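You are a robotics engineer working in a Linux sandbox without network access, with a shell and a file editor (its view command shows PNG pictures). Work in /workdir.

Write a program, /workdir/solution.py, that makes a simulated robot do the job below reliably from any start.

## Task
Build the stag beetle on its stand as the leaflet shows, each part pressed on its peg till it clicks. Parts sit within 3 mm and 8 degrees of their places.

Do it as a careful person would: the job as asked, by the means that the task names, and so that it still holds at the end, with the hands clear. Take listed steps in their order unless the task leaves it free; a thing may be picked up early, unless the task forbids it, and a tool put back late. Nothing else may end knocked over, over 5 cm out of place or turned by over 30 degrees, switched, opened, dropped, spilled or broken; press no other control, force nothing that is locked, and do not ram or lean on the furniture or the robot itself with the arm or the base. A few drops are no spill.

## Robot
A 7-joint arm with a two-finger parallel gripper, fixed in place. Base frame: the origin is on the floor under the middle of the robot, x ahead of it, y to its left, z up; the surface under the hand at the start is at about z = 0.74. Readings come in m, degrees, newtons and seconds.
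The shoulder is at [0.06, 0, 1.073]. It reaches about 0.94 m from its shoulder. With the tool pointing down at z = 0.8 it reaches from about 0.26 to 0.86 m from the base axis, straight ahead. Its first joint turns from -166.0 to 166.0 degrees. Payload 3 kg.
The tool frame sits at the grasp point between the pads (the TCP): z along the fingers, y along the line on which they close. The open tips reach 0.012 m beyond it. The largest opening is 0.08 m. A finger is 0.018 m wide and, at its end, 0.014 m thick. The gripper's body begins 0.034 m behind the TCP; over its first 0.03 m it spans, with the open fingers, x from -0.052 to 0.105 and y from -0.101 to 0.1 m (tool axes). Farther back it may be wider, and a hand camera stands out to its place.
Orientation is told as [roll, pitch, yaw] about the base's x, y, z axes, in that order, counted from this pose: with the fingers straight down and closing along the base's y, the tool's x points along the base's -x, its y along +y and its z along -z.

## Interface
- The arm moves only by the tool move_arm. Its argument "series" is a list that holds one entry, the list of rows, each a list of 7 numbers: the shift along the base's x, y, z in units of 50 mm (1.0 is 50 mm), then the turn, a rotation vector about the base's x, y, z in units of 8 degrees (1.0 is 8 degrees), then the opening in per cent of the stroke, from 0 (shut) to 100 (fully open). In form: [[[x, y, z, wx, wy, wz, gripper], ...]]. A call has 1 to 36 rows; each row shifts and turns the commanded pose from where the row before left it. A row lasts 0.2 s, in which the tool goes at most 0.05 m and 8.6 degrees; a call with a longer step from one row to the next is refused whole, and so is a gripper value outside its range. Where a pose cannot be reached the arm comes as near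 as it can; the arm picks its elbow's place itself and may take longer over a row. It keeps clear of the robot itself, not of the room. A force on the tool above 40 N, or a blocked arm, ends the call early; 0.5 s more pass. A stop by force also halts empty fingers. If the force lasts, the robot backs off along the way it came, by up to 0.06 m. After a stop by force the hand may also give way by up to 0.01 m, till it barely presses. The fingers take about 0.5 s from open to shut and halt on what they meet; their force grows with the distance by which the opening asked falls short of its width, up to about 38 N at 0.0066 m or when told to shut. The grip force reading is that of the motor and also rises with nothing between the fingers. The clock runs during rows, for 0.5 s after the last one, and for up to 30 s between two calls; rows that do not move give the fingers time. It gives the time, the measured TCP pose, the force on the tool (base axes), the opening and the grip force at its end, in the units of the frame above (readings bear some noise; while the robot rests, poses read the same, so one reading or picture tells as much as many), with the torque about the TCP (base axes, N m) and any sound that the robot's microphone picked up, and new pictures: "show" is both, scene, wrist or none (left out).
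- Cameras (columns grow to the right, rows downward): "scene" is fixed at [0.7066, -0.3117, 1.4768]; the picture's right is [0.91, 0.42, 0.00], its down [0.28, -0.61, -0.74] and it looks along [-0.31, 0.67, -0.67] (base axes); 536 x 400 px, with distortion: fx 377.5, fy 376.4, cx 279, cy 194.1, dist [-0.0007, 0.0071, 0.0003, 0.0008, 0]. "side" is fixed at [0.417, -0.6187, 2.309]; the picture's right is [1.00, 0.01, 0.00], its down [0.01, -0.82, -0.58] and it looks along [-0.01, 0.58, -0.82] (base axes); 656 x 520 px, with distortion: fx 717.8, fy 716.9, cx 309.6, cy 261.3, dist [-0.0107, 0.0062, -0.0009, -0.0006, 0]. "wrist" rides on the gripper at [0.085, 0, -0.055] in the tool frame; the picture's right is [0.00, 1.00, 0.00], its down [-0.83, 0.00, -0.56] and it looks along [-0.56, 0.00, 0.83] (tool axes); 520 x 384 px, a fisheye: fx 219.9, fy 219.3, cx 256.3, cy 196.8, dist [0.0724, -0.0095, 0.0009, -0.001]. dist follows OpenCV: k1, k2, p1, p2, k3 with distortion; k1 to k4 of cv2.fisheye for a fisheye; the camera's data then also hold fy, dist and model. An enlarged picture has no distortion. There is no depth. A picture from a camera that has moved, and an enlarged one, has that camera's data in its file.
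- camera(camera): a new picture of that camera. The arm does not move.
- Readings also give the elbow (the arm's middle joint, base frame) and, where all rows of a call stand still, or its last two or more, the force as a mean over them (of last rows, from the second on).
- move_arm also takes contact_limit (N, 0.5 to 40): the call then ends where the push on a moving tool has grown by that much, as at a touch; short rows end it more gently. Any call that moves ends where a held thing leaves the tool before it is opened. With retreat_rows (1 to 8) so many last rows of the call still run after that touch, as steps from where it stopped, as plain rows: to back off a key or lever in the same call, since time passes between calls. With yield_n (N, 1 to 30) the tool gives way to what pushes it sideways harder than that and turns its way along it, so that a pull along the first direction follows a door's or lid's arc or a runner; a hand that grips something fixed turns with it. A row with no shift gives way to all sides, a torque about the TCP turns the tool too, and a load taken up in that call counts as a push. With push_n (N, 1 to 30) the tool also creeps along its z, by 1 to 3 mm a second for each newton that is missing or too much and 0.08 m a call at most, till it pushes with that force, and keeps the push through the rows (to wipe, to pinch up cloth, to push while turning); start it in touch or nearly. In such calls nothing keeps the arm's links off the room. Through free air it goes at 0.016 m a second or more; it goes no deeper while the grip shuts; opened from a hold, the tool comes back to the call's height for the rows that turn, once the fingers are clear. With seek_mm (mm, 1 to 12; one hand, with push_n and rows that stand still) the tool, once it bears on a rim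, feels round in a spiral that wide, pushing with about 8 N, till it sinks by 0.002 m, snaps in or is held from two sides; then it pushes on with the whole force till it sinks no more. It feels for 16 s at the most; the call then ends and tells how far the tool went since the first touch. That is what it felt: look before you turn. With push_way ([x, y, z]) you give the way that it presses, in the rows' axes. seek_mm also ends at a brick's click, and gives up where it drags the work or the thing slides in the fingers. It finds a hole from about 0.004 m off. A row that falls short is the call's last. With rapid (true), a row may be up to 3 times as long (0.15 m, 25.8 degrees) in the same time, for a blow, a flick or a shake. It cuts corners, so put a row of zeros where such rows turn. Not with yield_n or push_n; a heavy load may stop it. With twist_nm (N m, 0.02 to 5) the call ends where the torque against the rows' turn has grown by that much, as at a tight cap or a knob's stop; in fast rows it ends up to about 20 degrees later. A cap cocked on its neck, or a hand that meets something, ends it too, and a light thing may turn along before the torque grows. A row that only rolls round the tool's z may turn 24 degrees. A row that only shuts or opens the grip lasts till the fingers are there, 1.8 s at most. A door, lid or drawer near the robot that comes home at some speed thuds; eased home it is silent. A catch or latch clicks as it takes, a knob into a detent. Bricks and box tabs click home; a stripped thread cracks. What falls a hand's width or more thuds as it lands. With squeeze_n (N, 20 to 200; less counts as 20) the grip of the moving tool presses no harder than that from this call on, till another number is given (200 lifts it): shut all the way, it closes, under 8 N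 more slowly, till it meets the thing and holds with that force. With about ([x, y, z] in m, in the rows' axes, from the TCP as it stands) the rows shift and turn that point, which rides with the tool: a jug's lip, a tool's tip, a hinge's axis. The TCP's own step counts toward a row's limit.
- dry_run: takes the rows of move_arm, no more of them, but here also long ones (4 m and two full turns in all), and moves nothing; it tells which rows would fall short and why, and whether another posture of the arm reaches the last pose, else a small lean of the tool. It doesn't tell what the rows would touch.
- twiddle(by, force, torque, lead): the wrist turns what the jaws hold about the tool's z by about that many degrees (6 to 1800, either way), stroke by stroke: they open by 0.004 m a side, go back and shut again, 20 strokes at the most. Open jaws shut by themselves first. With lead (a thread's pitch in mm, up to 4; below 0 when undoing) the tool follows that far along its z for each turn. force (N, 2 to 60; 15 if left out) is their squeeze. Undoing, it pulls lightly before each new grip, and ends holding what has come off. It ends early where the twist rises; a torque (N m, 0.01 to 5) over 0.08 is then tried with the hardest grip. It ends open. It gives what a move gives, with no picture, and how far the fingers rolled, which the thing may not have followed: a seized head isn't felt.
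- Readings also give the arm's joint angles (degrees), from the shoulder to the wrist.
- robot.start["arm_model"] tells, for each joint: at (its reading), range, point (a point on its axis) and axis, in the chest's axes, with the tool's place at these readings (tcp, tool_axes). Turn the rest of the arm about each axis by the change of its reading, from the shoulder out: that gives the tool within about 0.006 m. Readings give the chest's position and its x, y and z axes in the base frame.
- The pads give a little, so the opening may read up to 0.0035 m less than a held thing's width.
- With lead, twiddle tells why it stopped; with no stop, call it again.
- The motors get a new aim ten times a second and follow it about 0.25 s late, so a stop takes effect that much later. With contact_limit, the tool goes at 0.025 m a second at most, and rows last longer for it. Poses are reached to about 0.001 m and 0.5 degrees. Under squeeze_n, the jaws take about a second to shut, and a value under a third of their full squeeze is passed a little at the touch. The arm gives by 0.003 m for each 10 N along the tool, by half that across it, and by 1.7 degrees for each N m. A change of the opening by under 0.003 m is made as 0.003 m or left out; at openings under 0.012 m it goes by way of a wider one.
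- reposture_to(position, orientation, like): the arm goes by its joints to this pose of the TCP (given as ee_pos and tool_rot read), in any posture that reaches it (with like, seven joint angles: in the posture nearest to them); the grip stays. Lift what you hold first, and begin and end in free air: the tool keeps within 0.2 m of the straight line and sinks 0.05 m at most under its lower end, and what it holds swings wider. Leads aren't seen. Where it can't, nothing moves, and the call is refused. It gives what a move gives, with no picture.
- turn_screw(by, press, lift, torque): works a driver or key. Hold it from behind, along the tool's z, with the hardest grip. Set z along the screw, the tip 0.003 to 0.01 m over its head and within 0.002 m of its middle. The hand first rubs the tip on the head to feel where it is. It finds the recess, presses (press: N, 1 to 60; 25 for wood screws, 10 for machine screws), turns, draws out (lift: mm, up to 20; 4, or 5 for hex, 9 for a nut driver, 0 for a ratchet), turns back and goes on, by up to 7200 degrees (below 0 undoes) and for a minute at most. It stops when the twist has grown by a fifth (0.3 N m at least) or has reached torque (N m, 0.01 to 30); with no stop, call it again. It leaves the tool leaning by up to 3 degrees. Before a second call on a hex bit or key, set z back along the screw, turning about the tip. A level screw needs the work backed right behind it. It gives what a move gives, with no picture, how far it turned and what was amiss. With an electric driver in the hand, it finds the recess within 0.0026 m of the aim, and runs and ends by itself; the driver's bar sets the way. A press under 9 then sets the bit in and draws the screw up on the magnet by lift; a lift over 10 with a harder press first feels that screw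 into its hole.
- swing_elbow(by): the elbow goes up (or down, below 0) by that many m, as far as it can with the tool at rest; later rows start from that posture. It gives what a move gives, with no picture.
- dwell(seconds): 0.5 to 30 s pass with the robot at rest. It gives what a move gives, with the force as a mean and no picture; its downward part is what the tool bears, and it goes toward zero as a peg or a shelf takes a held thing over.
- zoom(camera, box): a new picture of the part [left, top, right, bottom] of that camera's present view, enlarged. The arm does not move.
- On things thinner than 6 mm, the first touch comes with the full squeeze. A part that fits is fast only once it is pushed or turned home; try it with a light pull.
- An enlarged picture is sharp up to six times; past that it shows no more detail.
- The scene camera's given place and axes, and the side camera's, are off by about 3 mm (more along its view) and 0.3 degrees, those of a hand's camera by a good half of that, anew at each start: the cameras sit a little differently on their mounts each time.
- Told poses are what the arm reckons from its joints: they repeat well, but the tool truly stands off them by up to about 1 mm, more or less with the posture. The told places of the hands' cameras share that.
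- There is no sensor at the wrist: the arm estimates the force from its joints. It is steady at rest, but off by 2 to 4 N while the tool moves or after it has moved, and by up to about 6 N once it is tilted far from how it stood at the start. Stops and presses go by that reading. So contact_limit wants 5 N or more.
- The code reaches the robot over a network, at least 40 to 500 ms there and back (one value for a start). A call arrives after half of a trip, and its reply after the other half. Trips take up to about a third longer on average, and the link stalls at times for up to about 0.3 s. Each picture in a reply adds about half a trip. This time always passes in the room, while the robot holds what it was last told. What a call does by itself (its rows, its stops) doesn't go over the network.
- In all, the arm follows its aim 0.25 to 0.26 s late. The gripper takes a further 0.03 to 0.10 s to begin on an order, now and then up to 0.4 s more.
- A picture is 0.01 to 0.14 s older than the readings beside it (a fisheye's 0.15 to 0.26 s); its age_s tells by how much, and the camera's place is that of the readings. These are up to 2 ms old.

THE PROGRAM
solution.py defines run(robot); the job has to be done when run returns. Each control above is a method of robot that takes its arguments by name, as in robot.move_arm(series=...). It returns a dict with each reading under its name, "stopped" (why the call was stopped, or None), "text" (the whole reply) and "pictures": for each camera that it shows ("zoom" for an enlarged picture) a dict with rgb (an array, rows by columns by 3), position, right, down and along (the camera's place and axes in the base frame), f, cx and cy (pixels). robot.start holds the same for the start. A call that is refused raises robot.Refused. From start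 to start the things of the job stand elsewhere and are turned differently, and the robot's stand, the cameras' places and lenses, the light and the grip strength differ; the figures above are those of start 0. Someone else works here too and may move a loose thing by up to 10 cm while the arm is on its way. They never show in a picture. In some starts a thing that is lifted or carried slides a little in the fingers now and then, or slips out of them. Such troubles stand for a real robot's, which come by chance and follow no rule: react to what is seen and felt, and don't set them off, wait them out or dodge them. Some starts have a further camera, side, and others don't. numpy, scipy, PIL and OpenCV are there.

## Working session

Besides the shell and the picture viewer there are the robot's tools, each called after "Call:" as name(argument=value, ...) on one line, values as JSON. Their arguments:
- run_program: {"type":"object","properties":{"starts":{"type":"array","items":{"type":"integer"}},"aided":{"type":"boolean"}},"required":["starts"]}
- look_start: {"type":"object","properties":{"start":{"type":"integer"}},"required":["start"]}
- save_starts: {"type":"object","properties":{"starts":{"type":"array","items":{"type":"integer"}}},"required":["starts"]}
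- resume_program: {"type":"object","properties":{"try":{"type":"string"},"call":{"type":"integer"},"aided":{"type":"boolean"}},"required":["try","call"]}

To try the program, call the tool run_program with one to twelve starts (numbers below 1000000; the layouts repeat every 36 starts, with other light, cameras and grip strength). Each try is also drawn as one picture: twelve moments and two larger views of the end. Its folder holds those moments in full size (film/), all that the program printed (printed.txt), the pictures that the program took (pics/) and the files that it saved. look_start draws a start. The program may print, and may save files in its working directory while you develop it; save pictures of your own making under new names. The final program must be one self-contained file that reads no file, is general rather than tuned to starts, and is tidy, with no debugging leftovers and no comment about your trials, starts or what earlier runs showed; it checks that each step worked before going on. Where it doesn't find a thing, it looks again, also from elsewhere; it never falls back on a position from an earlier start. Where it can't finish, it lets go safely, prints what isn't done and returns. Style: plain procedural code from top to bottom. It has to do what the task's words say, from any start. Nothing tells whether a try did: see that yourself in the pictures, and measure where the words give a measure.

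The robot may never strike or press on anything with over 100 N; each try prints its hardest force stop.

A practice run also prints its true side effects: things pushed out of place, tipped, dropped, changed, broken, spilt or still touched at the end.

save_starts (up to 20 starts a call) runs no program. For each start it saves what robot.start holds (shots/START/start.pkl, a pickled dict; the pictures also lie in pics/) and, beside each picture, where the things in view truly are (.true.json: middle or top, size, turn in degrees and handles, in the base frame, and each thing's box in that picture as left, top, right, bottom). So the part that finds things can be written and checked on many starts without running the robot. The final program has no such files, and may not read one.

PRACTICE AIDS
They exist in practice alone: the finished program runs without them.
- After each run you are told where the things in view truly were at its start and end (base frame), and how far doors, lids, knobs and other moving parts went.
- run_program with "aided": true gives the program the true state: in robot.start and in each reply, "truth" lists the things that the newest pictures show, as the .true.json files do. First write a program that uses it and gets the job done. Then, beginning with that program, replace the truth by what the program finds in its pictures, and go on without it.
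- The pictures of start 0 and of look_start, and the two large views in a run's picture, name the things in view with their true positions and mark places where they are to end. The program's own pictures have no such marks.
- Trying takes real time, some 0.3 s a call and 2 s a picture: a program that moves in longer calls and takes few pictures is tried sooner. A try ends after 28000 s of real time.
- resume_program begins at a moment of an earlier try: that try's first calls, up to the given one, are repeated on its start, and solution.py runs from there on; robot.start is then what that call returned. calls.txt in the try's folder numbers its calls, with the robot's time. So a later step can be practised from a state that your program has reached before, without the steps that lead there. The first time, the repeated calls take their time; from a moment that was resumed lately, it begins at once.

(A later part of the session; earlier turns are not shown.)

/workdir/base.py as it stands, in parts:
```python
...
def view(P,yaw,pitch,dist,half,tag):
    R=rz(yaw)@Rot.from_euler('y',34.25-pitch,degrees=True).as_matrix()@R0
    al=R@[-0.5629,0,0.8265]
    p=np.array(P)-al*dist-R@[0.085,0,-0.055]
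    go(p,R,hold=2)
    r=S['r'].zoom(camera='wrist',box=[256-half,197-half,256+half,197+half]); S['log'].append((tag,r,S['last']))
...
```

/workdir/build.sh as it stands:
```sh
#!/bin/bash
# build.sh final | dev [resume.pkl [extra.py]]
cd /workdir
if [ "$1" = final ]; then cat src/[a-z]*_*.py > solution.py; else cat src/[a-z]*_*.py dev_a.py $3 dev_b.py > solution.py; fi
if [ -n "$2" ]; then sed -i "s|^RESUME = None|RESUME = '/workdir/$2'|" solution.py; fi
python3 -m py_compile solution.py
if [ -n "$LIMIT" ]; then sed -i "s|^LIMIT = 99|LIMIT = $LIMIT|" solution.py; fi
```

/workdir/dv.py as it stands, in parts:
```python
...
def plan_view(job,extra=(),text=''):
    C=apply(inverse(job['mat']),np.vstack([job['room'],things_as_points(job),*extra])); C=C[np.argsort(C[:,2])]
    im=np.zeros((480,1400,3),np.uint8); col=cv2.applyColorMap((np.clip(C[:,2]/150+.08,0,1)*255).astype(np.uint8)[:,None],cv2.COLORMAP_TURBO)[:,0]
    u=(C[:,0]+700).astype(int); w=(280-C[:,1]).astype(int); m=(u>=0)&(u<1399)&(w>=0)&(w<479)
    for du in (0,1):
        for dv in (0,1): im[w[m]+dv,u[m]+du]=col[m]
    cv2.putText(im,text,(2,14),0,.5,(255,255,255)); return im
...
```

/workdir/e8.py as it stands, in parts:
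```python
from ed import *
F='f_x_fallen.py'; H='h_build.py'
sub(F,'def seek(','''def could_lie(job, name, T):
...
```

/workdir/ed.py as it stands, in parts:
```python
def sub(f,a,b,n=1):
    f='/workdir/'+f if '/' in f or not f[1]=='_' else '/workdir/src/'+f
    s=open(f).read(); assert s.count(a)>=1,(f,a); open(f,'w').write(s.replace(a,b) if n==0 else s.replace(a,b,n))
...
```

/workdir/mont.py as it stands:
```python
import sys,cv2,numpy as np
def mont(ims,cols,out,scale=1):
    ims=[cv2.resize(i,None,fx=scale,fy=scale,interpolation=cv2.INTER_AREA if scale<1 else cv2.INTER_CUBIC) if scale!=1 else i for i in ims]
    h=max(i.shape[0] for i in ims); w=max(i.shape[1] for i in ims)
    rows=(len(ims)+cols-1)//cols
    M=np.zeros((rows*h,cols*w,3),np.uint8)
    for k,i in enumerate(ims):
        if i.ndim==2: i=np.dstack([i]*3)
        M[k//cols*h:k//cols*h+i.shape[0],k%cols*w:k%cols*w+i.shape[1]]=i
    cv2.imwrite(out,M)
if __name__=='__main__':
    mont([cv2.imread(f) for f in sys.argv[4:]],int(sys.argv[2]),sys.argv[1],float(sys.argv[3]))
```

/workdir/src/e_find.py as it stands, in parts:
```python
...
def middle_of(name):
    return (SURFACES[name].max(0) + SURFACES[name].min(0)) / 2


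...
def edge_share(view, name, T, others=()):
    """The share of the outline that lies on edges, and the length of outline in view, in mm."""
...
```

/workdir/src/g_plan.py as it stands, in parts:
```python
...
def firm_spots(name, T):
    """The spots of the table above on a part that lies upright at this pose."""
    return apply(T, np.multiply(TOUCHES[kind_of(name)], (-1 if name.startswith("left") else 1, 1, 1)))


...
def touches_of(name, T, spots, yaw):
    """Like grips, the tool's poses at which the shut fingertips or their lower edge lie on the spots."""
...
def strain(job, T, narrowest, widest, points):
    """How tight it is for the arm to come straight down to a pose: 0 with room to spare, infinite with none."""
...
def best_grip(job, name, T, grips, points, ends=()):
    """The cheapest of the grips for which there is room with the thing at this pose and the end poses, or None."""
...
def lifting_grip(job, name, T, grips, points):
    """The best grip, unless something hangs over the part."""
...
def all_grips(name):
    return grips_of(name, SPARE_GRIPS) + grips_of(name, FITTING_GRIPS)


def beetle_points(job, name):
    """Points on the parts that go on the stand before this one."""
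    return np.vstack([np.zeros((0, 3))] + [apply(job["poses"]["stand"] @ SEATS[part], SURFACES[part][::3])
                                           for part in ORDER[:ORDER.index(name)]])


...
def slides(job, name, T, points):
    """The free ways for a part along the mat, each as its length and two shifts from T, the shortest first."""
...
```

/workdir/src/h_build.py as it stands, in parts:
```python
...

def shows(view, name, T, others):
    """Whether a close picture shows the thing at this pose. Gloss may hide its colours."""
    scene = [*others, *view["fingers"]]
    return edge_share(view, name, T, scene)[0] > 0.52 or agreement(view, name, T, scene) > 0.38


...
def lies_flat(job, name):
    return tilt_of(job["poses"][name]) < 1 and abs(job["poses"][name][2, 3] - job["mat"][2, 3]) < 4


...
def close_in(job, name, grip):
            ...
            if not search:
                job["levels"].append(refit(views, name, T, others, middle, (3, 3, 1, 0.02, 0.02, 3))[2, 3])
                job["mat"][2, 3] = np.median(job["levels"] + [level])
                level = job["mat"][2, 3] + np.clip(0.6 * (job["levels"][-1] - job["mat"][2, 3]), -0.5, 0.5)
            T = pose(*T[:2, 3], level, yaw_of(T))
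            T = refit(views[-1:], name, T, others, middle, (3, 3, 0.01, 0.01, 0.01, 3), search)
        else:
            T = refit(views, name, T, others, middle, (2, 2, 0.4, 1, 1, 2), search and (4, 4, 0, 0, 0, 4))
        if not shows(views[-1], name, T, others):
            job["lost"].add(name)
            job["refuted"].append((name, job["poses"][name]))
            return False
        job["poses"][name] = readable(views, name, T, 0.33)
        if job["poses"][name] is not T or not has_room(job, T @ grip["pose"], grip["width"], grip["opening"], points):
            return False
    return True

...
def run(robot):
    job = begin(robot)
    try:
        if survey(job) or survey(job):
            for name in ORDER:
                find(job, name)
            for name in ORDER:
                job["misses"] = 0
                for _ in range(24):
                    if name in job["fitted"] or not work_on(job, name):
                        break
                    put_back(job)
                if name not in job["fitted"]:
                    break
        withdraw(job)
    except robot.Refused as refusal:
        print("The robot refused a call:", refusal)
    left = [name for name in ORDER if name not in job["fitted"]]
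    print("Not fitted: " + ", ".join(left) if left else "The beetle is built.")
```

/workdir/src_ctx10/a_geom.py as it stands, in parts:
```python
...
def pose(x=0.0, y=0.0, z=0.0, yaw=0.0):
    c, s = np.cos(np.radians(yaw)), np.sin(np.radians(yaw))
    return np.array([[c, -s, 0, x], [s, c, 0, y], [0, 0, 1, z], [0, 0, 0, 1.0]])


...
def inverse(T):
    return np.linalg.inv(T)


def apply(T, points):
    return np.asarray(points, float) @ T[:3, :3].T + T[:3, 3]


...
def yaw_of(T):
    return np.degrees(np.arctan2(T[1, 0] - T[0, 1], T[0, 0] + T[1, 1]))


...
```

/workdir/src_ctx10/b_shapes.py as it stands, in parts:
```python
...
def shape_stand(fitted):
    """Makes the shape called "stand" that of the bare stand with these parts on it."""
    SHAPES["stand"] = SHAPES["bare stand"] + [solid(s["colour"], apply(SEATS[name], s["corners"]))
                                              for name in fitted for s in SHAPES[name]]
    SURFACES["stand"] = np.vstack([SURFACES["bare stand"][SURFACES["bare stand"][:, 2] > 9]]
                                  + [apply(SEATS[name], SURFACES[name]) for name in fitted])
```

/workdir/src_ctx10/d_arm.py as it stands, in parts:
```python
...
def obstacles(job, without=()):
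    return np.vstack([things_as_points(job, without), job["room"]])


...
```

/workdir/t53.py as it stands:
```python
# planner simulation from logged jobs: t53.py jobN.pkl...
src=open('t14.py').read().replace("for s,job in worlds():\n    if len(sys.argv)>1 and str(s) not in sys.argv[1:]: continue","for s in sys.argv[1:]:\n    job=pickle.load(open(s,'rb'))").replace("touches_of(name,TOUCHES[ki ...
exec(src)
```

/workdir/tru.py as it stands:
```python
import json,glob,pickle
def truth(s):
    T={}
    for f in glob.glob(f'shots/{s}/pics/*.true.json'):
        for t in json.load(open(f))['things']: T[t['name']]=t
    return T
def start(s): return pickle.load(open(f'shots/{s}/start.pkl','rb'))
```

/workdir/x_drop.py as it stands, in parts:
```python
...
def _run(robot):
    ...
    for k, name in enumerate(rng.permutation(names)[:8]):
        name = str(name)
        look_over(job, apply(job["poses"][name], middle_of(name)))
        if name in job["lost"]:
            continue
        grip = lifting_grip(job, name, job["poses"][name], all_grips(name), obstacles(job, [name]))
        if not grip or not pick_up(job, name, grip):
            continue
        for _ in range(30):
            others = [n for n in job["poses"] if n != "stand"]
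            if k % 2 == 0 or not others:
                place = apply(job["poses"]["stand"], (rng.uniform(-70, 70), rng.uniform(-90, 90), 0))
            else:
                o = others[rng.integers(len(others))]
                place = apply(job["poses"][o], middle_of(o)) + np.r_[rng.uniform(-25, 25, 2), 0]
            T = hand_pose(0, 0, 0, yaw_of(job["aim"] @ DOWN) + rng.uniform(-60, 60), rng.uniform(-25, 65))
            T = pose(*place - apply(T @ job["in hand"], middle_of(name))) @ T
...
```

```bash
cd /workdir && python3 tr.py runs/045_start94 483 600 -f | grep -v "^#.*\(rise\|travel\|wiggle\|press\)" | grep -v "look_over lost\|TRAVEL" | cut -c1-150
```

```text
  seek neck shield 0.60 at[401,328,754] tilt174 truth(401,329,753,-75,172)
== neck shield real1415s lost[] call483
  take_hold: neck shield (0, 1, 0.0) lean147 cost74 at[131, -34, 15]
    fit192 neck shield [0.31,-1.08,-0.09] [-0,-0.4,0.6] share 0.62
#486  close_in<take_hold r4 c8 t1053 p[396.5,328.2,787.9] F[1,0,-2] w32.9
    fit193 neck shield [0.04,-0.04,-0.26] [-0.1,0.1,-0.1] share 0.38
  seek neck shield 0.63 at[401,328,754] tilt167 truth(401,329,753,-75,172)
  HOLD FAILED
== neck shield real1479s lost[] call497
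  take_hold: neck shield (0, -1, 0.0) lean155 cost86 at[131, -34, 15]
    fit194 neck shield [0.14,0.16,-0.03] [-0,-0.3,2] share 0.68
#500  close_in<take_hold r4 c8 t1097 p[394,326.9,787.9] F[-0,1,-2] w32.9
    fit195 neck shield [-0.17,-0.15,-0.05] [-0,0.1,0.8] share 0.47
  seek neck shield 0.61 at[400,329,753] tilt176 truth(401,329,753,-75,172)
  HOLD FAILED
== neck shield real1533s lost[] call511
  take_hold: neck shield (0, 1, 0.0) lean149 cost76 at[130, -34, 14]
    fit196 neck shield [0.29,-0.29,-0.01] [0.1,-0.2,0.2] share 0.63
#514  close_in<take_hold r4 c8 t1139 p[397.4,329.2,786.7] F[-0,1,-1] w32.9
    fit197 neck shield [0.01,-0.09,-0.11] [-0,-0.4,-0.1] share 0.55
#516  take_hold<pick_up r6 c8 t1141 p[398.9,329.7,771.7] F[0,1,-1] w32.9
#517  take_hold<pick_up r1 t1142 p[398.9,329.7,771.8] F[0,1,-1] w25.5
#518  pick_up<set_upright r2 t1143 p[398.5,329.9,783.3] F[0,1,-3] w25.5 [neck shield (401,329,765,-75,173)]
  tumble w24 from(-30,-4) to(80,10) tilt69
#520  lay_down<set_upright r1 c6 t1151 p[548,218.1,796.8] F[-1,-2,-1] w25.5 [neck shield (555,202,805,82,70)]
#521  lay_down<set_upright r4 c6 t1153 p[547.9,218.2,792.3] F[-1,-1,-0] w25.5 [neck shield (555,202,800,82,70)]
  seek neck shield 0.49 at[507,197,761] tilt83 truth(507,194,755,180,90)
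== neck shield real1591s lost[] call532
  take_hold: neck shield (6, 1, 0.0) lean53 cost21 at[299, -51, 22]
    fit198 neck shield [-0.64,-0.71,-0.01] [-0.1,0.3,-0.8] share 0.20
  seek neck shield 0.52 at[506,195,754] tilt90 truth(507,194,755,180,90)
  HOLD FAILED
== neck shield real1632s lost[] call544
  take_hold: neck shield (5, 1, 0.0) lean67 cost20 at[300, -54, 14]
    fit199 neck shield [-0.31,2.41,0.09] [0.1,-0.3,0.8] share 0.62
#547  close_in<take_hold r4 c8 t1231 p[506.6,192.4,775.3] F[-1,0,-0] w69.0
    fit200 neck shield [-0.03,0.03,-0.01] [0.5,0.2,0.1] share 0.51
  seek neck shield 0.49 at[506,195,754] tilt90 truth(507,194,755,180,90)
  HOLD FAILED
== neck shield real1674s lost[] call558
  take_hold: neck shield (5, 1, 0.0) lean67 cost20 at[300, -53, 14]
    fit201 neck shield [-0.29,2.18,0.07] [0.1,-0.1,0.4] share 0.60
#561  close_in<take_hold r4 c8 t1271 p[506.6,192.6,775.2] F[-0,0,-1] w69.0
    fit202 neck shield [0.28,-0.41,0.4] [1.6,-0.3,-0.3] share 0.62
#563  take_hold<pick_up r6 c8 t1273 p[506.6,192.4,759.4] F[1,2,-1] w69.0
#564  take_hold<pick_up r1 t1274 p[506.6,192.4,759.5] F[1,1,-1] w60.0
#565  pick_up<set_upright r2 t1275 p[507,192.1,771.5] F[0,1,-2] w60.0 [neck shield (507,194,767,180,90)]
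  tumble w61 from(-25,3) to(50,0) tilt17
#567  lay_down<set_upright r1 c6 t1280 p[510.4,199.3,767.3] F[-0,0,-0] w60.0 [neck shield (510,196,765,-179,15)]
#568  lay_down<set_upright r4 c6 t1281 p[510.1,199,763.3] F[-1,-0,-1] w60.0 [neck shield (510,196,760,-179,15)]
  seek neck shield 0.77 at[510,197,753] tilt0 truth(511,197,754,169,0)
== neck shield real1724s lost[] call578
  take_hold: neck shield (0, -0.5, 270.0) lean0 cost0 at[301, -49, 14]
    fit203 neck shield [-0.08,-0.32,0] [-0,0,0.4] share 0.89
#581  close_in<take_hold r4 c8 t1315 p[510.2,196.8,780.8] F[-1,1,-2] w69.9
    fit204 neck shield [-0.21,-0.7,0.69] [-0,0,0.1] share 0.85
    fit205 neck shield [-0.21,-0.38,0] [-0,0,0.2] share 0.85
#583  take_hold<pick_up r6 c8 t1317 p[510.8,196.3,766.3] F[-0,1,-2] w69.9
#584  take_hold<pick_up r1 t1318 p[510.8,196.3,766.3] F[-0,1,-2] w59.6
#585  pick_up<work_on r2 t1320 p[510.2,195.9,777.8] F[-0,1,-3] w59.6 [neck shield (510,197,765,169,0)]
    fit206 neck shield [-0.96,-0.59,-0] [0,-0,0.5] share 0.78
    hold 0.78
    fit207 stand [0.16,-0.77,-0] [-0,-0,0.1] share 0.73
    sight True rel[-0.6,0.8,44.6][-0,-0.1,-0.4] grip[-0.9,0.3,0.7][0.1,-0,0.6]
#588  lower_onto_peg<set_in_place r3 c8 t1330 p[335.3,447.5,817.7] F[-0,0,-0] w59.6 [neck shield (334,447,805,-49,0)]
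    fit208 neck shield [-0.23,-0.17,-0] [0,0,-0.4] share 0.80
    hold 0.80
    fit209 stand [0.28,0.02,0] [-0,-0,-0.2] share 0.78
    sight True rel[-0.8,-0.5,15.8][-0.1,-0.2,0.6] grip[-1.1,0.1,0.7][0.1,-0,0.2]
    fit210 stand [-0.18,0.41,0.55] [-0,-0,0.2] share 0.80
    fit211 stand [-0.25,-0.04,0] [-0,-0,0.2] share 0.78
    fit212 neck shield [0.66,-0.11,0] [0,0,-0.3] share 0.85
    hold 0.85
    fit213 stand [-0.03,0.6,0] [0,0,0.2] share 0.66
    sight True rel[0.2,-0.3,2.4][-0.1,-0.2,0] grip[-0.4,0,0.7][0.1,0,-0]
== neck shield real1770s lost[] call599
    fit214 stand [0.72,-0.56,-0] [-0,-0,-0.2] share 0.72
    fit215 neck shield [0.29,-0.23,0] [0,0,0] share 0.84
== name plate real1771s lost[] call600
  take_hold: name plate (0, 0, 90.0) lean-8 cost4 at[444, -121, 8]
```

```bash
cd /workdir && cat > e1.py <<'E'
from ed import *
sub('h_build.py','''def shows(view, name, T, others):
    """Whether a close picture shows the thing at this pose. Gloss may hide its colours."""
    scene = [*others, *view["fingers"]]
    return edge_share(view, name, T, scene)[0] > 0.52 or''','''def shows(view, name, T, others, least=0.52):
    """Whether a close picture shows the thing at this pose. Gloss may hide its colours."""
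    scene = [*others, *view["fingers"]]
    return edge_share(view, name, T, scene)[0] > least or''')
sub('h_build.py','if not shows(views[-1], name, T, others):','if not shows(views[-1], name, T, others, 0.52 if search or lies_flat(job, name) else 0.35):')
sub('h_build.py','for _ in range(24):','for _ in range(30):')
E
python3 e1.py; awk 'length>120' src/*_*.py; ./build.sh dev
cat > dg.sh <<'E'
#!/bin/bash
# dg.sh NNN : digest of only the unusual lines of a batch
for d in runs/$1_start*; do echo "--- $d $(tail -1 $d/printed.txt | cut -c1-40)"; python3 tr.py $d | grep -E "FAILED|NOT SEEN|NOSIGHT|limit|OUTOFREACH|NO WAY|Trace|Error|survey False|survey True \['|rel[^|]*rel|thud|lost" | sed -E 's/ TRAVEL FAILED//g; s/ relocate [a-z ]+ (True|False)//g; s/ ?:+ the held thing left the tool; th?@/ SLIP@/g; s/\.0([],])/\1/g' | cut -c1-${2:-600}; done
E
chmod +x dg.sh
```

```text
(no output)
```

Call:
run_program(starts=[95,97,104,105,107,106,37,38,39,40], aided=true)

```text
start 95: the program ran to its end; ended at 1278 s after 618 calls; force stops 0; side effects: none; picture: runs/046_start95/film.png
truly, at the start (base frame, m): beetle stand middle [0.275, 0.444, 0.762], turned -41.0 degrees; beetle abdomen middle [0.634, 0.218, 0.751], turned 113.0 degrees; beetle thorax middle [-0.022, 0.743, 0.759], turned -13.0 degrees; neck shield middle [0.698, 0.377, 0.754], turned -109.0 degrees; beetle head middle [0.059, 0.724, 0.752], turned 46.0 degrees; name plate middle [0.552, 0.107, 0.747], turned 17.0 degrees; left front leg middle [0.209, 0.58, 0.746], turned -37.0 degrees; left middle leg middle [0.05, 0.577, 0.746], turned -39.0 degrees; left hind leg middle [0.117, 0.506, 0.746], turned -75.0 degrees; left jaw middle [0.127, 0.794, 0.746], turned 73.0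 degrees; left feeler middle [0.093, 0.655, 0.746], turned -72.0 degrees; left wing middle [0.24, 0.68, 0.745], turned -37.0 degrees; left wing case middle [0.231, 0.83, 0.748], turned -76.0 degrees; right front leg middle [0.408, 0.39, 0.746], turned -50.0 degrees; right middle leg middle [0.445, 0.176, 0.746], turned -110.0 degrees; right hind leg middle [0.335, 0.295, 0.746], turned -9.0 degrees
truly, at the end (base frame, m): beetle stand middle [0.275, 0.445, 0.762], turned -41.0 degrees; beetle abdomen middle [0.243, 0.408, 0.787], turned -40.0 degrees; beetle thorax middle [0.28, 0.451, 0.796], turned -41.0 degrees; neck shield middle [0.307, 0.482, 0.79], turned -40.0 degrees; beetle head middle [0.33, 0.508, 0.788], turned -42.0 degrees; name plate middle [0.212, 0.372, 0.766], turned -40.0 degrees; left front leg middle [0.288, 0.542, 0.782], turned -41.0 degrees; left middle leg middle [0.223, 0.484, 0.782], turned -41.0 degrees; left hind leg middle [0.202, 0.438, 0.782], turned -41.0 degrees; left jaw middle [0.342, 0.553, 0.782], turned -41.0 degrees; left feeler middle [0.307, 0.544, 0.782], turned -41.0 degrees; left wing middle [0.21, 0.473, 0.8], turned -41.0 degrees; left wing case middle [0.248, 0.507, 0.814], turned -41.0 degrees; right front leg middle [0.369, 0.473, 0.782], turned -41.0 degrees; right middle leg middle [0.321, 0.399, 0.782], turned -41.0 degrees; right hind leg middle [0.279, 0.372, 0.782], turned -42.0 degrees
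The beetle is built.

start 97: the program ran to its end; ended at 695 s after 271 calls; force stops 0; side effects: none; picture: runs/046_start97/film.png
truly, at the start (base frame, m): beetle stand middle [0.551, 0.251, 0.762], turned -43.0 degrees; beetle abdomen middle [0.812, -0.059, 0.751], turned -32.0 degrees; beetle thorax middle [0.259, 0.451, 0.759], turned 167.0 degrees; neck shield middle [0.859, 0.01, 0.754], turned -75.0 degrees; beetle head middle [0.4, 0.689, 0.752], turned -121.0 degrees; name plate middle [0.829, -0.119, 0.747], turned -135.0 degrees; left front leg middle [0.492, 0.367, 0.746], turned -37.0 degrees; left middle leg middle [0.358, 0.392, 0.746], turned -40.0 degrees; left hind leg middle [0.396, 0.291, 0.746], turned -76.0 degrees; left jaw middle [0.541, 0.602, 0.746], turned 146.0 degrees; left feeler middle [0.363, 0.5, 0.746], turned -40.0 degrees; left wing middle [0.537, 0.455, 0.745], turned -37.0 degrees; left wing case middle [0.448, 0.573, 0.748], turned -47.0 degrees; right front leg middle [0.677, 0.204, 0.746], turned -43.0 degrees; right middle leg middle [0.666, 0.022, 0.746], turned -26.0 degrees; right hind leg middle [0.61, 0.087, 0.746], turned -13.0 degrees
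truly, at the end (base frame, m): beetle stand middle [0.565, 0.27, 0.762], turned -42.0 degrees; beetle abdomen middle [0.812, -0.059, 0.751], turned -32.0 degrees; beetle thorax middle [0.259, 0.451, 0.759], turned 167.0 degrees; neck shield middle [0.859, 0.01, 0.754], turned -75.0 degrees; beetle head middle [0.4, 0.689, 0.752], turned -121.0 degrees; name plate middle [0.829, -0.119, 0.747], turned -135.0 degrees; left front leg middle [0.58, 0.366, 0.782], turned -42.0 degrees; left middle leg middle [0.513, 0.31, 0.782], turned -42.0 degrees; left hind leg middle [0.492, 0.265, 0.782], turned -42.0 degrees; left jaw middle [0.541, 0.602, 0.746], turned 146.0 degrees; left feeler middle [0.363, 0.5, 0.746], turned -40.0 degrees; left wing middle [0.495, 0.413, 0.745], turned -36.0 degrees; left wing case middle [0.448, 0.573, 0.748], turned -47.0 degrees; right front leg middle [0.659, 0.296, 0.782], turned -42.0 degrees; right middle leg middle [0.61, 0.223, 0.782], turned -42.0 degrees; right hind leg middle [0.567, 0.197, 0.782], turned -43.0 degrees
Not fitted: left jaw, right jaw, left feeler, right feeler, thorax, abdomen, head, neck shield, name plate, left wing, right wing, left wing case, right wing case

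start 104: the program ran to its end; ended at 1246 s after 605 calls; force stops 0; side effects: none; picture: runs/046_start104/film.png
truly, at the start (base frame, m): beetle stand middle [0.649, 0.14, 0.762], turned -88.0 degrees; beetle abdomen middle [0.618, -0.247, 0.751], turned -91.0 degrees; beetle thorax middle [0.532, 0.493, 0.759], turned -62.0 degrees; neck shield middle [0.814, -0.297, 0.754], turned -179.0 degrees; beetle head middle [0.635, 0.538, 0.752], turned -25.0 degrees; name plate middle [0.569, -0.313, 0.747], turned -17.0 degrees; left front leg middle [0.669, 0.272, 0.746], turned -86.0 degrees; left middle leg middle [0.583, 0.386, 0.746], turned -92.0 degrees; left hind leg middle [0.54, 0.275, 0.746], turned -120.0 degrees; left jaw middle [0.672, 0.356, 0.746], turned -93.0 degrees; left feeler middle [0.69, 0.446, 0.746], turned -94.0 degrees; left wing middle [0.762, 0.316, 0.745], turned -98.0 degrees; left wing case middle [0.807, 0.453, 0.748], turned 29.0 degrees; right front leg middle [0.67, -0.006, 0.746], turned -87.0 degrees; right middle leg middle [0.812, -0.187, 0.746], turned 22.0 degrees; right hind leg middle [0.545, -0.02, 0.746], turned -156.0 degrees
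truly, at the end (base frame, m): beetle stand middle [0.64, 0.14, 0.762], turned -89.0 degrees; beetle abdomen middle [0.591, 0.14, 0.787], turned -89.0 degrees; beetle thorax middle [0.647, 0.141, 0.796], turned -89.0 degrees; neck shield middle [0.689, 0.142, 0.79], turned -89.0 degrees; beetle head middle [0.724, 0.142, 0.788], turned -89.0 degrees; name plate middle [0.543, 0.138, 0.766], turned -89.0 degrees; left front leg middle [0.721, 0.195, 0.782], turned -89.0 degrees; left middle leg middle [0.634, 0.205, 0.782], turned -89.0 degrees; left hind leg middle [0.586, 0.19, 0.782], turned -89.0 degrees; left jaw middle [0.765, 0.163, 0.782], turned -89.0 degrees; left feeler middle [0.735, 0.183, 0.782], turned -89.0 degrees; left wing middle [0.617, 0.207, 0.8], turned -89.0 degrees; left wing case middle [0.668, 0.202, 0.814], turned -89.0 degrees; right front leg middle [0.723, 0.089, 0.782], turned -89.0 degrees; right middle leg middle [0.636, 0.076, 0.782], turned -89.0 degrees; right hind leg middle [0.589, 0.088, 0.782], turned -89.0 degrees
The beetle is built.

start 105: the program ran to its end; ended at 1213 s after 602 calls; force stops 0; side effects: none; picture: runs/046_start105/film.png
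truly, at the start (base frame, m): beetle stand middle [0.29, 0.338, 0.762], turned -40.0 degrees; beetle abdomen middle [0.58, 0.013, 0.751], turned -1.0 degrees; beetle thorax middle [0.002, 0.551, 0.759], turned 54.0 degrees; neck shield middle [0.657, 0.31, 0.754], turned 5.0 degrees; beetle head middle [0.081, 0.661, 0.752], turned -17.0 degrees; name plate middle [0.447, 0.068, 0.747], turned -44.0 degrees; left front leg middle [0.244, 0.473, 0.746], turned -37.0 degrees; left middle leg middle [0.109, 0.499, 0.746], turned -40.0 degrees; left hind leg middle [0.152, 0.4, 0.746], turned -75.0 degrees; left jaw middle [0.198, 0.541, 0.746], turned -48.0 degrees; left feeler middle [0.162, 0.587, 0.746], turned -44.0 degrees; left wing middle [0.312, 0.556, 0.745], turned -41.0 degrees; left wing case middle [0.167, 0.724, 0.748], turned 125.0 degrees; right front leg middle [0.439, 0.284, 0.746], turned -47.0 degrees; right middle leg middle [0.487, 0.127, 0.746], turned -42.0 degrees; right hind leg middle [0.37, 0.189, 0.746], turned -9.0 degrees
truly, at the end (base frame, m): beetle stand middle [0.332, 0.36, 0.762], turned -42.0 degrees; beetle abdomen middle [0.3, 0.324, 0.787], turned -42.0 degrees; beetle thorax middle [0.337, 0.366, 0.796], turned -42.0 degrees; neck shield middle [0.365, 0.397, 0.79], turned -42.0 degrees; beetle head middle [0.389, 0.422, 0.789], turned -43.0 degrees; name plate middle [0.268, 0.289, 0.766], turned -42.0 degrees; left front leg middle [0.348, 0.456, 0.782], turned -42.0 degrees; left middle leg middle [0.281, 0.4, 0.782], turned -42.0 degrees; left hind leg middle [0.259, 0.355, 0.782], turned -42.0 degrees; left jaw middle [0.402, 0.467, 0.782], turned -42.0 degrees; left feeler middle [0.367, 0.459, 0.782], turned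 -42.0 degrees; left wing middle [0.268, 0.39, 0.8], turned -42.0 degrees; left wing case middle [0.307, 0.422, 0.814], turned -42.0 degrees; right front leg middle [0.426, 0.386, 0.782], turned -42.0 degrees; right middle leg middle [0.377, 0.313, 0.782], turned -43.0 degrees; right hind leg middle [0.335, 0.287, 0.782], turned -42.0 degrees
The beetle is built.

start 107: the program ran to its end; ended at 1491 s after 628 calls; force stops 0; side effects: none; picture: runs/046_start107/film.png
truly, at the start (base frame, m): beetle stand middle [0.623, 0.108, 0.762], turned -89.0 degrees; beetle abdomen middle [0.619, -0.229, 0.751], turned -128.0 degrees; beetle thorax middle [0.613, 0.488, 0.759], turned -160.0 degrees; neck shield middle [0.84, -0.168, 0.754], turned -82.0 degrees; beetle head middle [0.547, 0.607, 0.752], turned -8.0 degrees; name plate middle [0.535, -0.287, 0.747], turned -52.0 degrees; left front leg middle [0.669, 0.275, 0.746], turned -88.0 degrees; left middle leg middle [0.545, 0.379, 0.746], turned -87.0 degrees; left hind leg middle [0.54, 0.275, 0.746], turned -120.0 degrees; left jaw middle [0.798, 0.427, 0.746], turned -61.0 degrees; left feeler middle [0.676, 0.379, 0.746], turned -98.0 degrees; left wing middle [0.763, 0.297, 0.745], turned -87.0 degrees; left wing case middle [0.738, 0.554, 0.748], turned 88.0 degrees; right front leg middle [0.677, -0.023, 0.746], turned -178.0 degrees; right middle leg middle [0.576, -0.11, 0.746], turned -81.0 degrees; right hind leg middle [0.542, -0.031, 0.746], turned -54.0 degrees
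truly, at the end (base frame, m): beetle stand middle [0.623, 0.108, 0.762], turned -89.0 degrees; beetle abdomen middle [0.574, 0.107, 0.787], turned -89.0 degrees; beetle thorax middle [0.631, 0.108, 0.796], turned -88.0 degrees; neck shield middle [0.672, 0.109, 0.79], turned -89.0 degrees; beetle head middle [0.707, 0.11, 0.788], turned -89.0 degrees; name plate middle [0.527, 0.105, 0.766], turned -88.0 degrees; left front leg middle [0.704, 0.163, 0.782], turned -89.0 degrees; left middle leg middle [0.617, 0.173, 0.782], turned -89.0 degrees; left hind leg middle [0.569, 0.158, 0.782], turned -89.0 degrees; left jaw middle [0.748, 0.131, 0.782], turned -89.0 degrees; left feeler middle [0.718, 0.151, 0.782], turned -87.0 degrees; left wing middle [0.6, 0.175, 0.8], turned -88.0 degrees; left wing case middle [0.651, 0.169, 0.814], turned -89.0 degrees; right front leg middle [0.706, 0.057, 0.782], turned -89.0 degrees; right middle leg middle [0.62, 0.043, 0.782], turned -89.0 degrees; right hind leg middle [0.572, 0.056, 0.782], turned -89.0 degrees
The beetle is built.

start 106: the program ran to its end; ended at 1468 s after 637 calls; force stops 0; side effects: none; picture: runs/046_start106/film.png
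truly, at the start (base frame, m): beetle stand middle [0.497, 0.248, 0.762], turned -49.0 degrees; beetle abdomen middle [0.875, 0.154, 0.751], turned -40.0 degrees; beetle thorax middle [0.216, 0.499, 0.759], turned -154.0 degrees; neck shield middle [0.768, -0.109, 0.754], turned 48.0 degrees; beetle head middle [0.36, 0.672, 0.752], turned 153.0 degrees; name plate middle [0.82, 0.014, 0.747], turned 111.0 degrees; left front leg middle [0.394, 0.392, 0.746], turned 35.0 degrees; left middle leg middle [0.257, 0.357, 0.746], turned -49.0 degrees; left hind leg middle [0.342, 0.268, 0.746], turned -39.0 degrees; left jaw middle [0.42, 0.542, 0.746], turned -44.0 degrees; left feeler middle [0.335, 0.478, 0.746], turned -79.0 degrees; left wing middle [0.48, 0.451, 0.745], turned -42.0 degrees; left wing case middle [0.479, 0.623, 0.748], turned 140.0 degrees; right front leg middle [0.62, 0.176, 0.746], turned -49.0 degrees; right middle leg middle [0.605, 0.034, 0.746], turned -50.0 degrees; right hind leg middle [0.541, 0.087, 0.746], turned -14.0 degrees
truly, at the end (base frame, m): beetle stand middle [0.497, 0.248, 0.762], turned -50.0 degrees; beetle abdomen middle [0.46, 0.217, 0.787], turned -51.0 degrees; beetle thorax middle [0.503, 0.253, 0.796], turned -50.0 degrees; neck shield middle [0.535, 0.28, 0.79], turned -50.0 degrees; beetle head middle [0.562, 0.302, 0.788], turned -51.0 degrees; name plate middle [0.423, 0.186, 0.766], turned -50.0 degrees; left front leg middle [0.526, 0.342, 0.782], turned -50.0 degrees; left middle leg middle [0.452, 0.295, 0.782], turned -50.0 degrees; left hind leg middle [0.424, 0.254, 0.782], turned -50.0 degrees; left jaw middle [0.581, 0.344, 0.782], turned -50.0 degrees; left feeler middle [0.545, 0.341, 0.782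], turned -50.0 degrees; left wing middle [0.438, 0.286, 0.8], turned -50.0 degrees; left wing case middle [0.48, 0.313, 0.814], turned -50.0 degrees; right front leg middle [0.594, 0.26, 0.782], turned -50.0 degrees; right middle leg middle [0.535, 0.196, 0.782], turned -50.0 degrees; right hind leg middle [0.489, 0.176, 0.782], turned -51.0 degrees
The beetle is built.

start 37: the program ran to its end; ended at 1311 s after 609 calls; force stops 0; side effects: none; picture: runs/046_start37/film.png
truly, at the start (base frame, m): beetle stand middle [0.554, 0.075, 0.762], turned -87.0 degrees; beetle abdomen middle [0.54, -0.321, 0.751], turned 115.0 degrees; beetle thorax middle [0.717, 0.478, 0.759], turned 34.0 degrees; neck shield middle [0.759, -0.225, 0.754], turned 147.0 degrees; beetle head middle [0.46, 0.542, 0.752], turned -69.0 degrees; name plate middle [0.456, -0.36, 0.747], turned 2.0 degrees; left front leg middle [0.579, 0.221, 0.746], turned -86.0 degrees; left middle leg middle [0.45, 0.27, 0.746], turned -73.0 degrees; left hind leg middle [0.437, 0.243, 0.746], turned -121.0 degrees; left jaw middle [0.498, 0.438, 0.746], turned -9.0 degrees; left feeler middle [0.617, 0.398, 0.746], turned -82.0 degrees; left wing middle [0.675, 0.224, 0.745], turned -92.0 degrees; left wing case middle [0.733, 0.384, 0.748], turned -7.0 degrees; right front leg middle [0.568, -0.043, 0.746], turned -90.0 degrees; right middle leg middle [0.447, -0.174, 0.746], turned -96.0 degrees; right hind leg middle [0.445, -0.086, 0.746], turned -54.0 degrees
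truly, at the end (base frame, m): beetle stand middle [0.549, 0.075, 0.762], turned -86.0 degrees; beetle abdomen middle [0.5, 0.072, 0.787], turned -86.0 degrees; beetle thorax middle [0.557, 0.075, 0.796], turned -86.0 degrees; neck shield middle [0.598, 0.078, 0.79], turned -86.0 degrees; beetle head middle [0.633, 0.08, 0.788], turned -87.0 degrees; name plate middle [0.453, 0.069, 0.766], turned -86.0 degrees; left front leg middle [0.627, 0.133, 0.782], turned -86.0 degrees; left middle leg middle [0.54, 0.139, 0.782], turned -86.0 degrees; left hind leg middle [0.493, 0.122, 0.782], turned -86.0 degrees; left jaw middle [0.673, 0.103, 0.782], turned -86.0 degrees; left feeler middle [0.642, 0.122, 0.782], turned -86.0 degrees; left wing middle [0.523, 0.141, 0.8], turned -86.0 degrees; left wing case middle [0.574, 0.138, 0.814], turned -86.0 degrees; right front leg middle [0.634, 0.027, 0.782], turned -86.0 degrees; right middle leg middle [0.548, 0.01, 0.782], turned -87.0 degrees; right hind leg middle [0.5, 0.021, 0.782], turned -86.0 degrees
The beetle is built.

start 38: the program ran to its end; ended at 1306 s after 592 calls; force stops 0; side effects: none; picture: runs/046_start38/film.png
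truly, at the start (base frame, m): beetle stand middle [0.375, 0.403, 0.762], turned -47.0 degrees; beetle abdomen middle [0.762, 0.341, 0.751], turned 32.0 degrees; beetle thorax middle [0.039, 0.637, 0.759], turned -122.0 degrees; neck shield middle [0.58, 0.237, 0.754], turned 9.0 degrees; beetle head middle [0.145, 0.733, 0.752], turned -178.0 degrees; name plate middle [0.704, 0.189, 0.747], turned 122.0 degrees; left front leg middle [0.327, 0.549, 0.746], turned -29.0 degrees; left middle leg middle [0.143, 0.552, 0.746], turned -40.0 degrees; left hind leg middle [0.234, 0.452, 0.746], turned -75.0 degrees; left jaw middle [0.257, 0.616, 0.746], turned -56.0 degrees; left feeler middle [0.216, 0.683, 0.746], turned -35.0 degrees; left wing middle [0.4, 0.609, 0.745], turned -47.0 degrees; left wing case middle [0.263, 0.798, 0.748], turned 76.0 degrees; right front leg middle [0.56, 0.36, 0.746], turned -44.0 degrees; right middle leg middle [0.512, 0.144, 0.746], turned -137.0 degrees; right hind leg middle [0.441, 0.26, 0.746], turned -9.0 degrees
truly, at the end (base frame, m): beetle stand middle [0.375, 0.401, 0.762], turned -46.0 degrees; beetle abdomen middle [0.34, 0.368, 0.787], turned -46.0 degrees; beetle thorax middle [0.381, 0.407, 0.796], turned -46.0 degrees; neck shield middle [0.411, 0.435, 0.79], turned -46.0 degrees; beetle head middle [0.436, 0.459, 0.788], turned -47.0 degrees; name plate middle [0.306, 0.334, 0.766], turned -45.0 degrees; left front leg middle [0.398, 0.496, 0.782], turned -46.0 degrees; left middle leg middle [0.327, 0.445, 0.782], turned -46.0 degrees; left hind leg middle [0.303, 0.4, 0.782], turned -44.0 degrees; left jaw middle [0.452, 0.503, 0.782], turned -46.0 degrees; left feeler middle [0.417, 0.497, 0.782], turned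 -46.0 degrees; left wing middle [0.313, 0.435, 0.8], turned -46.0 degrees; left wing case middle [0.354, 0.466, 0.814], turned -47.0 degrees; right front leg middle [0.471, 0.42, 0.782], turned -46.0 degrees; right middle leg middle [0.416, 0.351, 0.782], turned -47.0 degrees; right hind leg middle [0.373, 0.328, 0.782], turned -46.0 degrees
The beetle is built.

start 39: the program ran to its end; ended at 1298 s after 564 calls; force stops 0; side effects: none; picture: runs/046_start39/film.png
truly, at the start (base frame, m): beetle stand middle [0.33, 0.394, 0.762], turned -45.0 degrees; beetle abdomen middle [0.606, 0.102, 0.751], turned 141.0 degrees; beetle thorax middle [0.134, 0.815, 0.759], turned 28.0 degrees; neck shield middle [0.729, 0.207, 0.754], turned -65.0 degrees; beetle head middle [0.048, 0.659, 0.752], turned 167.0 degrees; name plate middle [0.576, -0.001, 0.747], turned 119.0 degrees; left front leg middle [0.28, 0.509, 0.746], turned -37.0 degrees; left middle leg middle [0.103, 0.486, 0.746], turned -47.0 degrees; left hind leg middle [0.192, 0.422, 0.746], turned 136.0 degrees; left jaw middle [0.271, 0.615, 0.746], turned -38.0 degrees; left feeler middle [0.167, 0.53, 0.746], turned -63.0 degrees; left wing middle [0.38, 0.584, 0.745], turned -46.0 degrees; left wing case middle [0.219, 0.739, 0.748], turned -152.0 degrees; right front leg middle [0.479, 0.344, 0.746], turned -54.0 degrees; right middle leg middle [0.47, 0.185, 0.746], turned -33.0 degrees; right hind leg middle [0.401, 0.223, 0.746], turned -9.0 degrees
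truly, at the end (base frame, m): beetle stand middle [0.329, 0.392, 0.762], turned -45.0 degrees; beetle abdomen middle [0.295, 0.358, 0.787], turned -46.0 degrees; beetle thorax middle [0.335, 0.398, 0.796], turned -46.0 degrees; neck shield middle [0.364, 0.427, 0.79], turned -46.0 degrees; beetle head middle [0.389, 0.451, 0.788], turned -46.0 degrees; name plate middle [0.261, 0.325, 0.766], turned -45.0 degrees; left front leg middle [0.351, 0.488, 0.782], turned -46.0 degrees; left middle leg middle [0.281, 0.435, 0.782], turned -45.0 degrees; left hind leg middle [0.257, 0.391, 0.782], turned -44.0 degrees; left jaw middle [0.405, 0.495, 0.782], turned -46.0 degrees; left feeler middle [0.37, 0.489, 0.782], turned -45.0 degrees; left wing middle [0.267, 0.426, 0.8], turned -46.0 degrees; left wing case middle [0.308, 0.456, 0.814], turned -46.0 degrees; right front leg middle [0.425, 0.412, 0.782], turned -45.0 degrees; right middle leg middle [0.372, 0.343, 0.782], turned -46.0 degrees; right hind leg middle [0.327, 0.32, 0.782], turned -47.0 degrees
The beetle is built.

start 40: the program ran to its end; ended at 1371 s after 603 calls; force stops 0; side effects: none; picture: runs/046_start40/film.png
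truly, at the start (base frame, m): beetle stand middle [0.384, 0.334, 0.762], turned -49.0 degrees; beetle abdomen middle [0.671, -0.004, 0.751], turned -39.0 degrees; beetle thorax middle [0.062, 0.618, 0.759], turned -111.0 degrees; neck shield middle [0.725, 0.094, 0.754], turned 110.0 degrees; beetle head middle [0.12, 0.658, 0.752], turned 135.0 degrees; name plate middle [0.631, 0.06, 0.747], turned -116.0 degrees; left front leg middle [0.332, 0.466, 0.746], turned -44.0 degrees; left middle leg middle [0.172, 0.492, 0.746], turned -58.0 degrees; left hind leg middle [0.234, 0.369, 0.746], turned -47.0 degrees; left jaw middle [0.258, 0.55, 0.746], turned -48.0 degrees; left feeler middle [0.223, 0.593, 0.746], turned -39.0 degrees; left wing middle [0.353, 0.581, 0.745], turned -52.0 degrees; left wing case middle [0.239, 0.734, 0.748], turned 88.0 degrees; right front leg middle [0.533, 0.265, 0.746], turned -44.0 degrees; right middle leg middle [0.73, 0.334, 0.746], turned -29.0 degrees; right hind leg middle [0.448, 0.178, 0.746], turned -12.0 degrees
truly, at the end (base frame, m): beetle stand middle [0.384, 0.335, 0.762], turned -49.0 degrees; beetle abdomen middle [0.347, 0.303, 0.787], turned -51.0 degrees; beetle thorax middle [0.39, 0.34, 0.796], turned -49.0 degrees; neck shield middle [0.421, 0.367, 0.79], turned -49.0 degrees; beetle head middle [0.447, 0.39, 0.788], turned -48.0 degrees; name plate middle [0.312, 0.271, 0.766], turned -48.0 degrees; left front leg middle [0.411, 0.429, 0.782], turned -49.0 degrees; left middle leg middle [0.338, 0.38, 0.782], turned -48.0 degrees; left hind leg middle [0.311, 0.339, 0.782], turned -49.0 degrees; left jaw middle [0.466, 0.432, 0.782], turned -49.0 degrees; left feeler middle [0.43, 0.429, 0.782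], turned -48.0 degrees; left wing middle [0.324, 0.372, 0.8], turned -49.0 degrees; left wing case middle [0.366, 0.4, 0.814], turned -49.0 degrees; right front leg middle [0.481, 0.348, 0.782], turned -49.0 degrees; right middle leg middle [0.422, 0.283, 0.782], turned -50.0 degrees; right hind leg middle [0.377, 0.262, 0.782], turned -50.0 degrees
The beetle is built.
```

```bash
cd /workdir; ./dg.sh 046; python3 tr.py runs/046_start97 | tail -4 | cut -c1-700
```

```text
--- runs/046_start104 The beetle is built.
left middle leg #96: take(h180 l0) look HOLD FAILED |105 take(h360 l16) rel[0.2,-0.2,4.4] | snap22
right middle leg #134: take(h0 l0) rel[-0.2,-0.2,3.6] | snap21
left front leg #161: take(h115 l0) |173 drag(left wing h-1 l0) |181 take(h180 l0) rel[0.2,-0,4.2] | snap22
--- runs/046_start105 The beetle is built.
left hind leg #30: take(h180 l8) NOSIGHT LOWER FAILED |45 lost['stand'] look take(stand h90 l0) take(h180 l0) rel[-0.5,-0.2,3.4] | snap23
--- runs/046_start106 The beetle is built.
name plate #451: take(h270 l0) #459 SLIP@travel LOWER FAILED |463 lost['name plate'] seek name plate 0.12 at[910,105,746] tilt0 truth(567,124,747,-123,0) look seek name plate 0.11 at[914,101,746] tilt0 truth(567,124,747,-123,0) look seek name plate 0.14 at[862,-7,744] tilt13 truth(567,124,747,-123,0) look seek name plate 1.05 at[566,123,746] tilt0 truth(567,124,747,-123,0) look take(h90 l0) rel[0.6,0.1,1.6] snap22 |
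--- runs/046_start107 The beetle is built.
left front leg #139: take(h180 l0) rel[-0.7,-0.2,3.5] | snap24
left jaw #195: drag(left wing h-1 l0) |203 take(h90 l-16) #211 SLIP@travel LOWER FAILED |211 lost['left jaw'] seek left jaw 0.79 at[780,328,746] tilt0 truth(780,328,746,-63,0) look take(h90 l0) rel[-0,0.1,3.7] | snap21
abdomen #354: take(h90 l0) #363 SLIP@travel LOWER FAILED |363 lost['abdomen'] seek abdomen 1.01 at[621,-192,751] tilt0 truth(622,-192,751,-120,0) look take(h90 l0) rel[-0.1,0.9,2.4] snap21 |
head #394: take(h200 l40) seek head 0.97 at[546,609,752] tilt0 truth(546,608,752,11,0) look HOLD FAILED |410 take(h180 l40) rel[-0.4,0.1,5.7] snap14 |
left wing case #555: drag(h-1 l38) |564 take(h360 l-16) #572 SLIP@travel LOWER FAILED |572 lost['left wing case'] seek left wing case 0.93 at[595,365,748] tilt0 truth(596,364,748,35,0) look take(h180 l0) rel[-0.2,-0.2,4.4] snap23 |
--- runs/046_start37 The beetle is built.
left middle leg #91: take(h180 l0) seek left middle leg 0.90 at[486,288,745] tilt0 truth(486,287,746,-126,0) look HOLD FAILED |103 take(h180 l0) rel[0.6,0.1,5.9] rel[0.2,0.5,5.9] #128:contact@set_in_place |130 snap23
right middle leg #138: take(right front leg h16 l0) |150 take(h0 l0) rel[0.5,-0.1,5.8] | snap25
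--- runs/046_start38 The beetle is built.
abdomen #359: take(h0 l-8) |372 take(h90 l-8) #386:contact@wiggle_down rel[0,0.3,9]p7 rel[0.1,-1.4,2.5]p7 snap18 |
--- runs/046_start39 The beetle is built.
left middle leg #84: take(h180 l0) seek left middle leg 0.90 at[33,553,745] tilt0 truth(34,553,746,-36,0) look HOLD FAILED |98 take(h180 l0) rel[-0.4,-0.1,5.3] | snap25
left front leg #152: take(h115 l16) |164 take(h180 l8) rel[-0,-0.1,3.9] | snap27
left jaw #226: take(h90 l0) rel[-0,-0.6,4.3] | snap24
--- runs/046_start40 The beetle is built.
right middle leg #107: drag(h-1 l-20) |115 take(h-53 l24) |127 take(h0 l0) rel[0.7,-0.3,5.9] rel[0.6,-0.2,5] | snap20
left front leg #162: take(h180 l32) #165:contact@close_in look HOLD FAILED |169 take(h115 l0) |181 take(h360 l0) rel[-0,-0.3,3.7] | snap23
right feeler #322: take(h0 l-8) seek right feeler 1.01 at[488,125,745] tilt0 truthNone look HOLD FAILED |334 take(h0 l-8) rel[-0.1,-0.2,4.1] | snap20
--- runs/046_start95 The beetle is built.
neck shield #419: take(h160 l-16) |431 take(h90 l0) seek neck shield 0.73 at[510,316,754] tilt0 truth(509,314,754,-123,0) look HOLD FAILED |443 take(h90 l0) rel[-0.3,-0.8,1.9] snap23 |
--- runs/046_start97 Not fitted: left jaw, right jaw, left fe
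left hind leg #30: take(h180 l8) NOSIGHT LOWER FAILED |45 lost['stand'] look take(stand h90 l0) take(h180 l16) rel[-0.5,-0.2,3.6] | snap25
left middle leg #120: take(left front leg h164 l0) |132 take(h180 l0) rel[-0.6,0,4.9] | snap21
left front leg #207: take(h180 l8) rel[0,-0.3,4.1] | snap22
right middle leg #160: take(right front leg h16 l0) relocate right front leg True |172 drag(right wing h-1 l0) #177:contact@drag relocate right wing True |180 take(h0 l0) rel[0.4,-0.2,4.9] | snap20
left front leg #207: relocate left wing False take(h180 l8) rel[0.0,-0.3,4.1] | snap22
left jaw #261: drag(left wing h-1 l0) relocate left wing True |269 relocate left jaw False
end real1144s
```

```bash
cd /workdir && cat > t54.py <<'E'
exec(open('dv.py').read())
job=pickle.load(open(sys.argv[1],'rb')); shape_stand(job['fitted']); name=sys.argv[2]
T=job['poses'][name]; P=obstacles(job,[name]); m=apply(T,middle_of(name)); later=np.vstack([P,beetle_points(job,name)])
U=touches_of(name,T,firm_spots(name,T),yaw_of(job['mat'])); R=[(t,strain(job,T@t['pose'],0,0,P)) for t in U]; R=[r for r in R if np.isfinite(r[1])]
print('touches',[(t['key'][1:],round(t['cost']),round(s)) for t,s in R][:30])
S=slides(job,name,T,P); print(len(S)); n=0
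for length,corner,end in S:
    goal=pose(*end)@T; g=lifting_grip(job,name,goal,all_grips(name),P)
    if g:
        st=strain(job,goal@g['pose'],g['width'],g['opening'],P)
        path=[pose(*shift)@T for shift in (end,corner,(corner+end)/2,corner/2)]
        t=best_grip(job,name,T,[r[0] for r in R],P,path); n+=1
        print(round(length),(job['mat'][:3,:3].T@corner).round()[:2],(job['mat'][:3,:3].T@end).round()[:2],round(st),t and t['key'][1:],end=' | ')
        if n>25: break
im=plan_view(job); c=apply(inverse(job['mat']),m); cv2.circle(im,(int(c[0]+700),int(280-c[1])),45,(255,255,255)); cv2.imwrite('v/a.png',im)
E
python3 t54.py runs/046_start97/job269.pkl "left jaw"
```

```text
touches []
0
```

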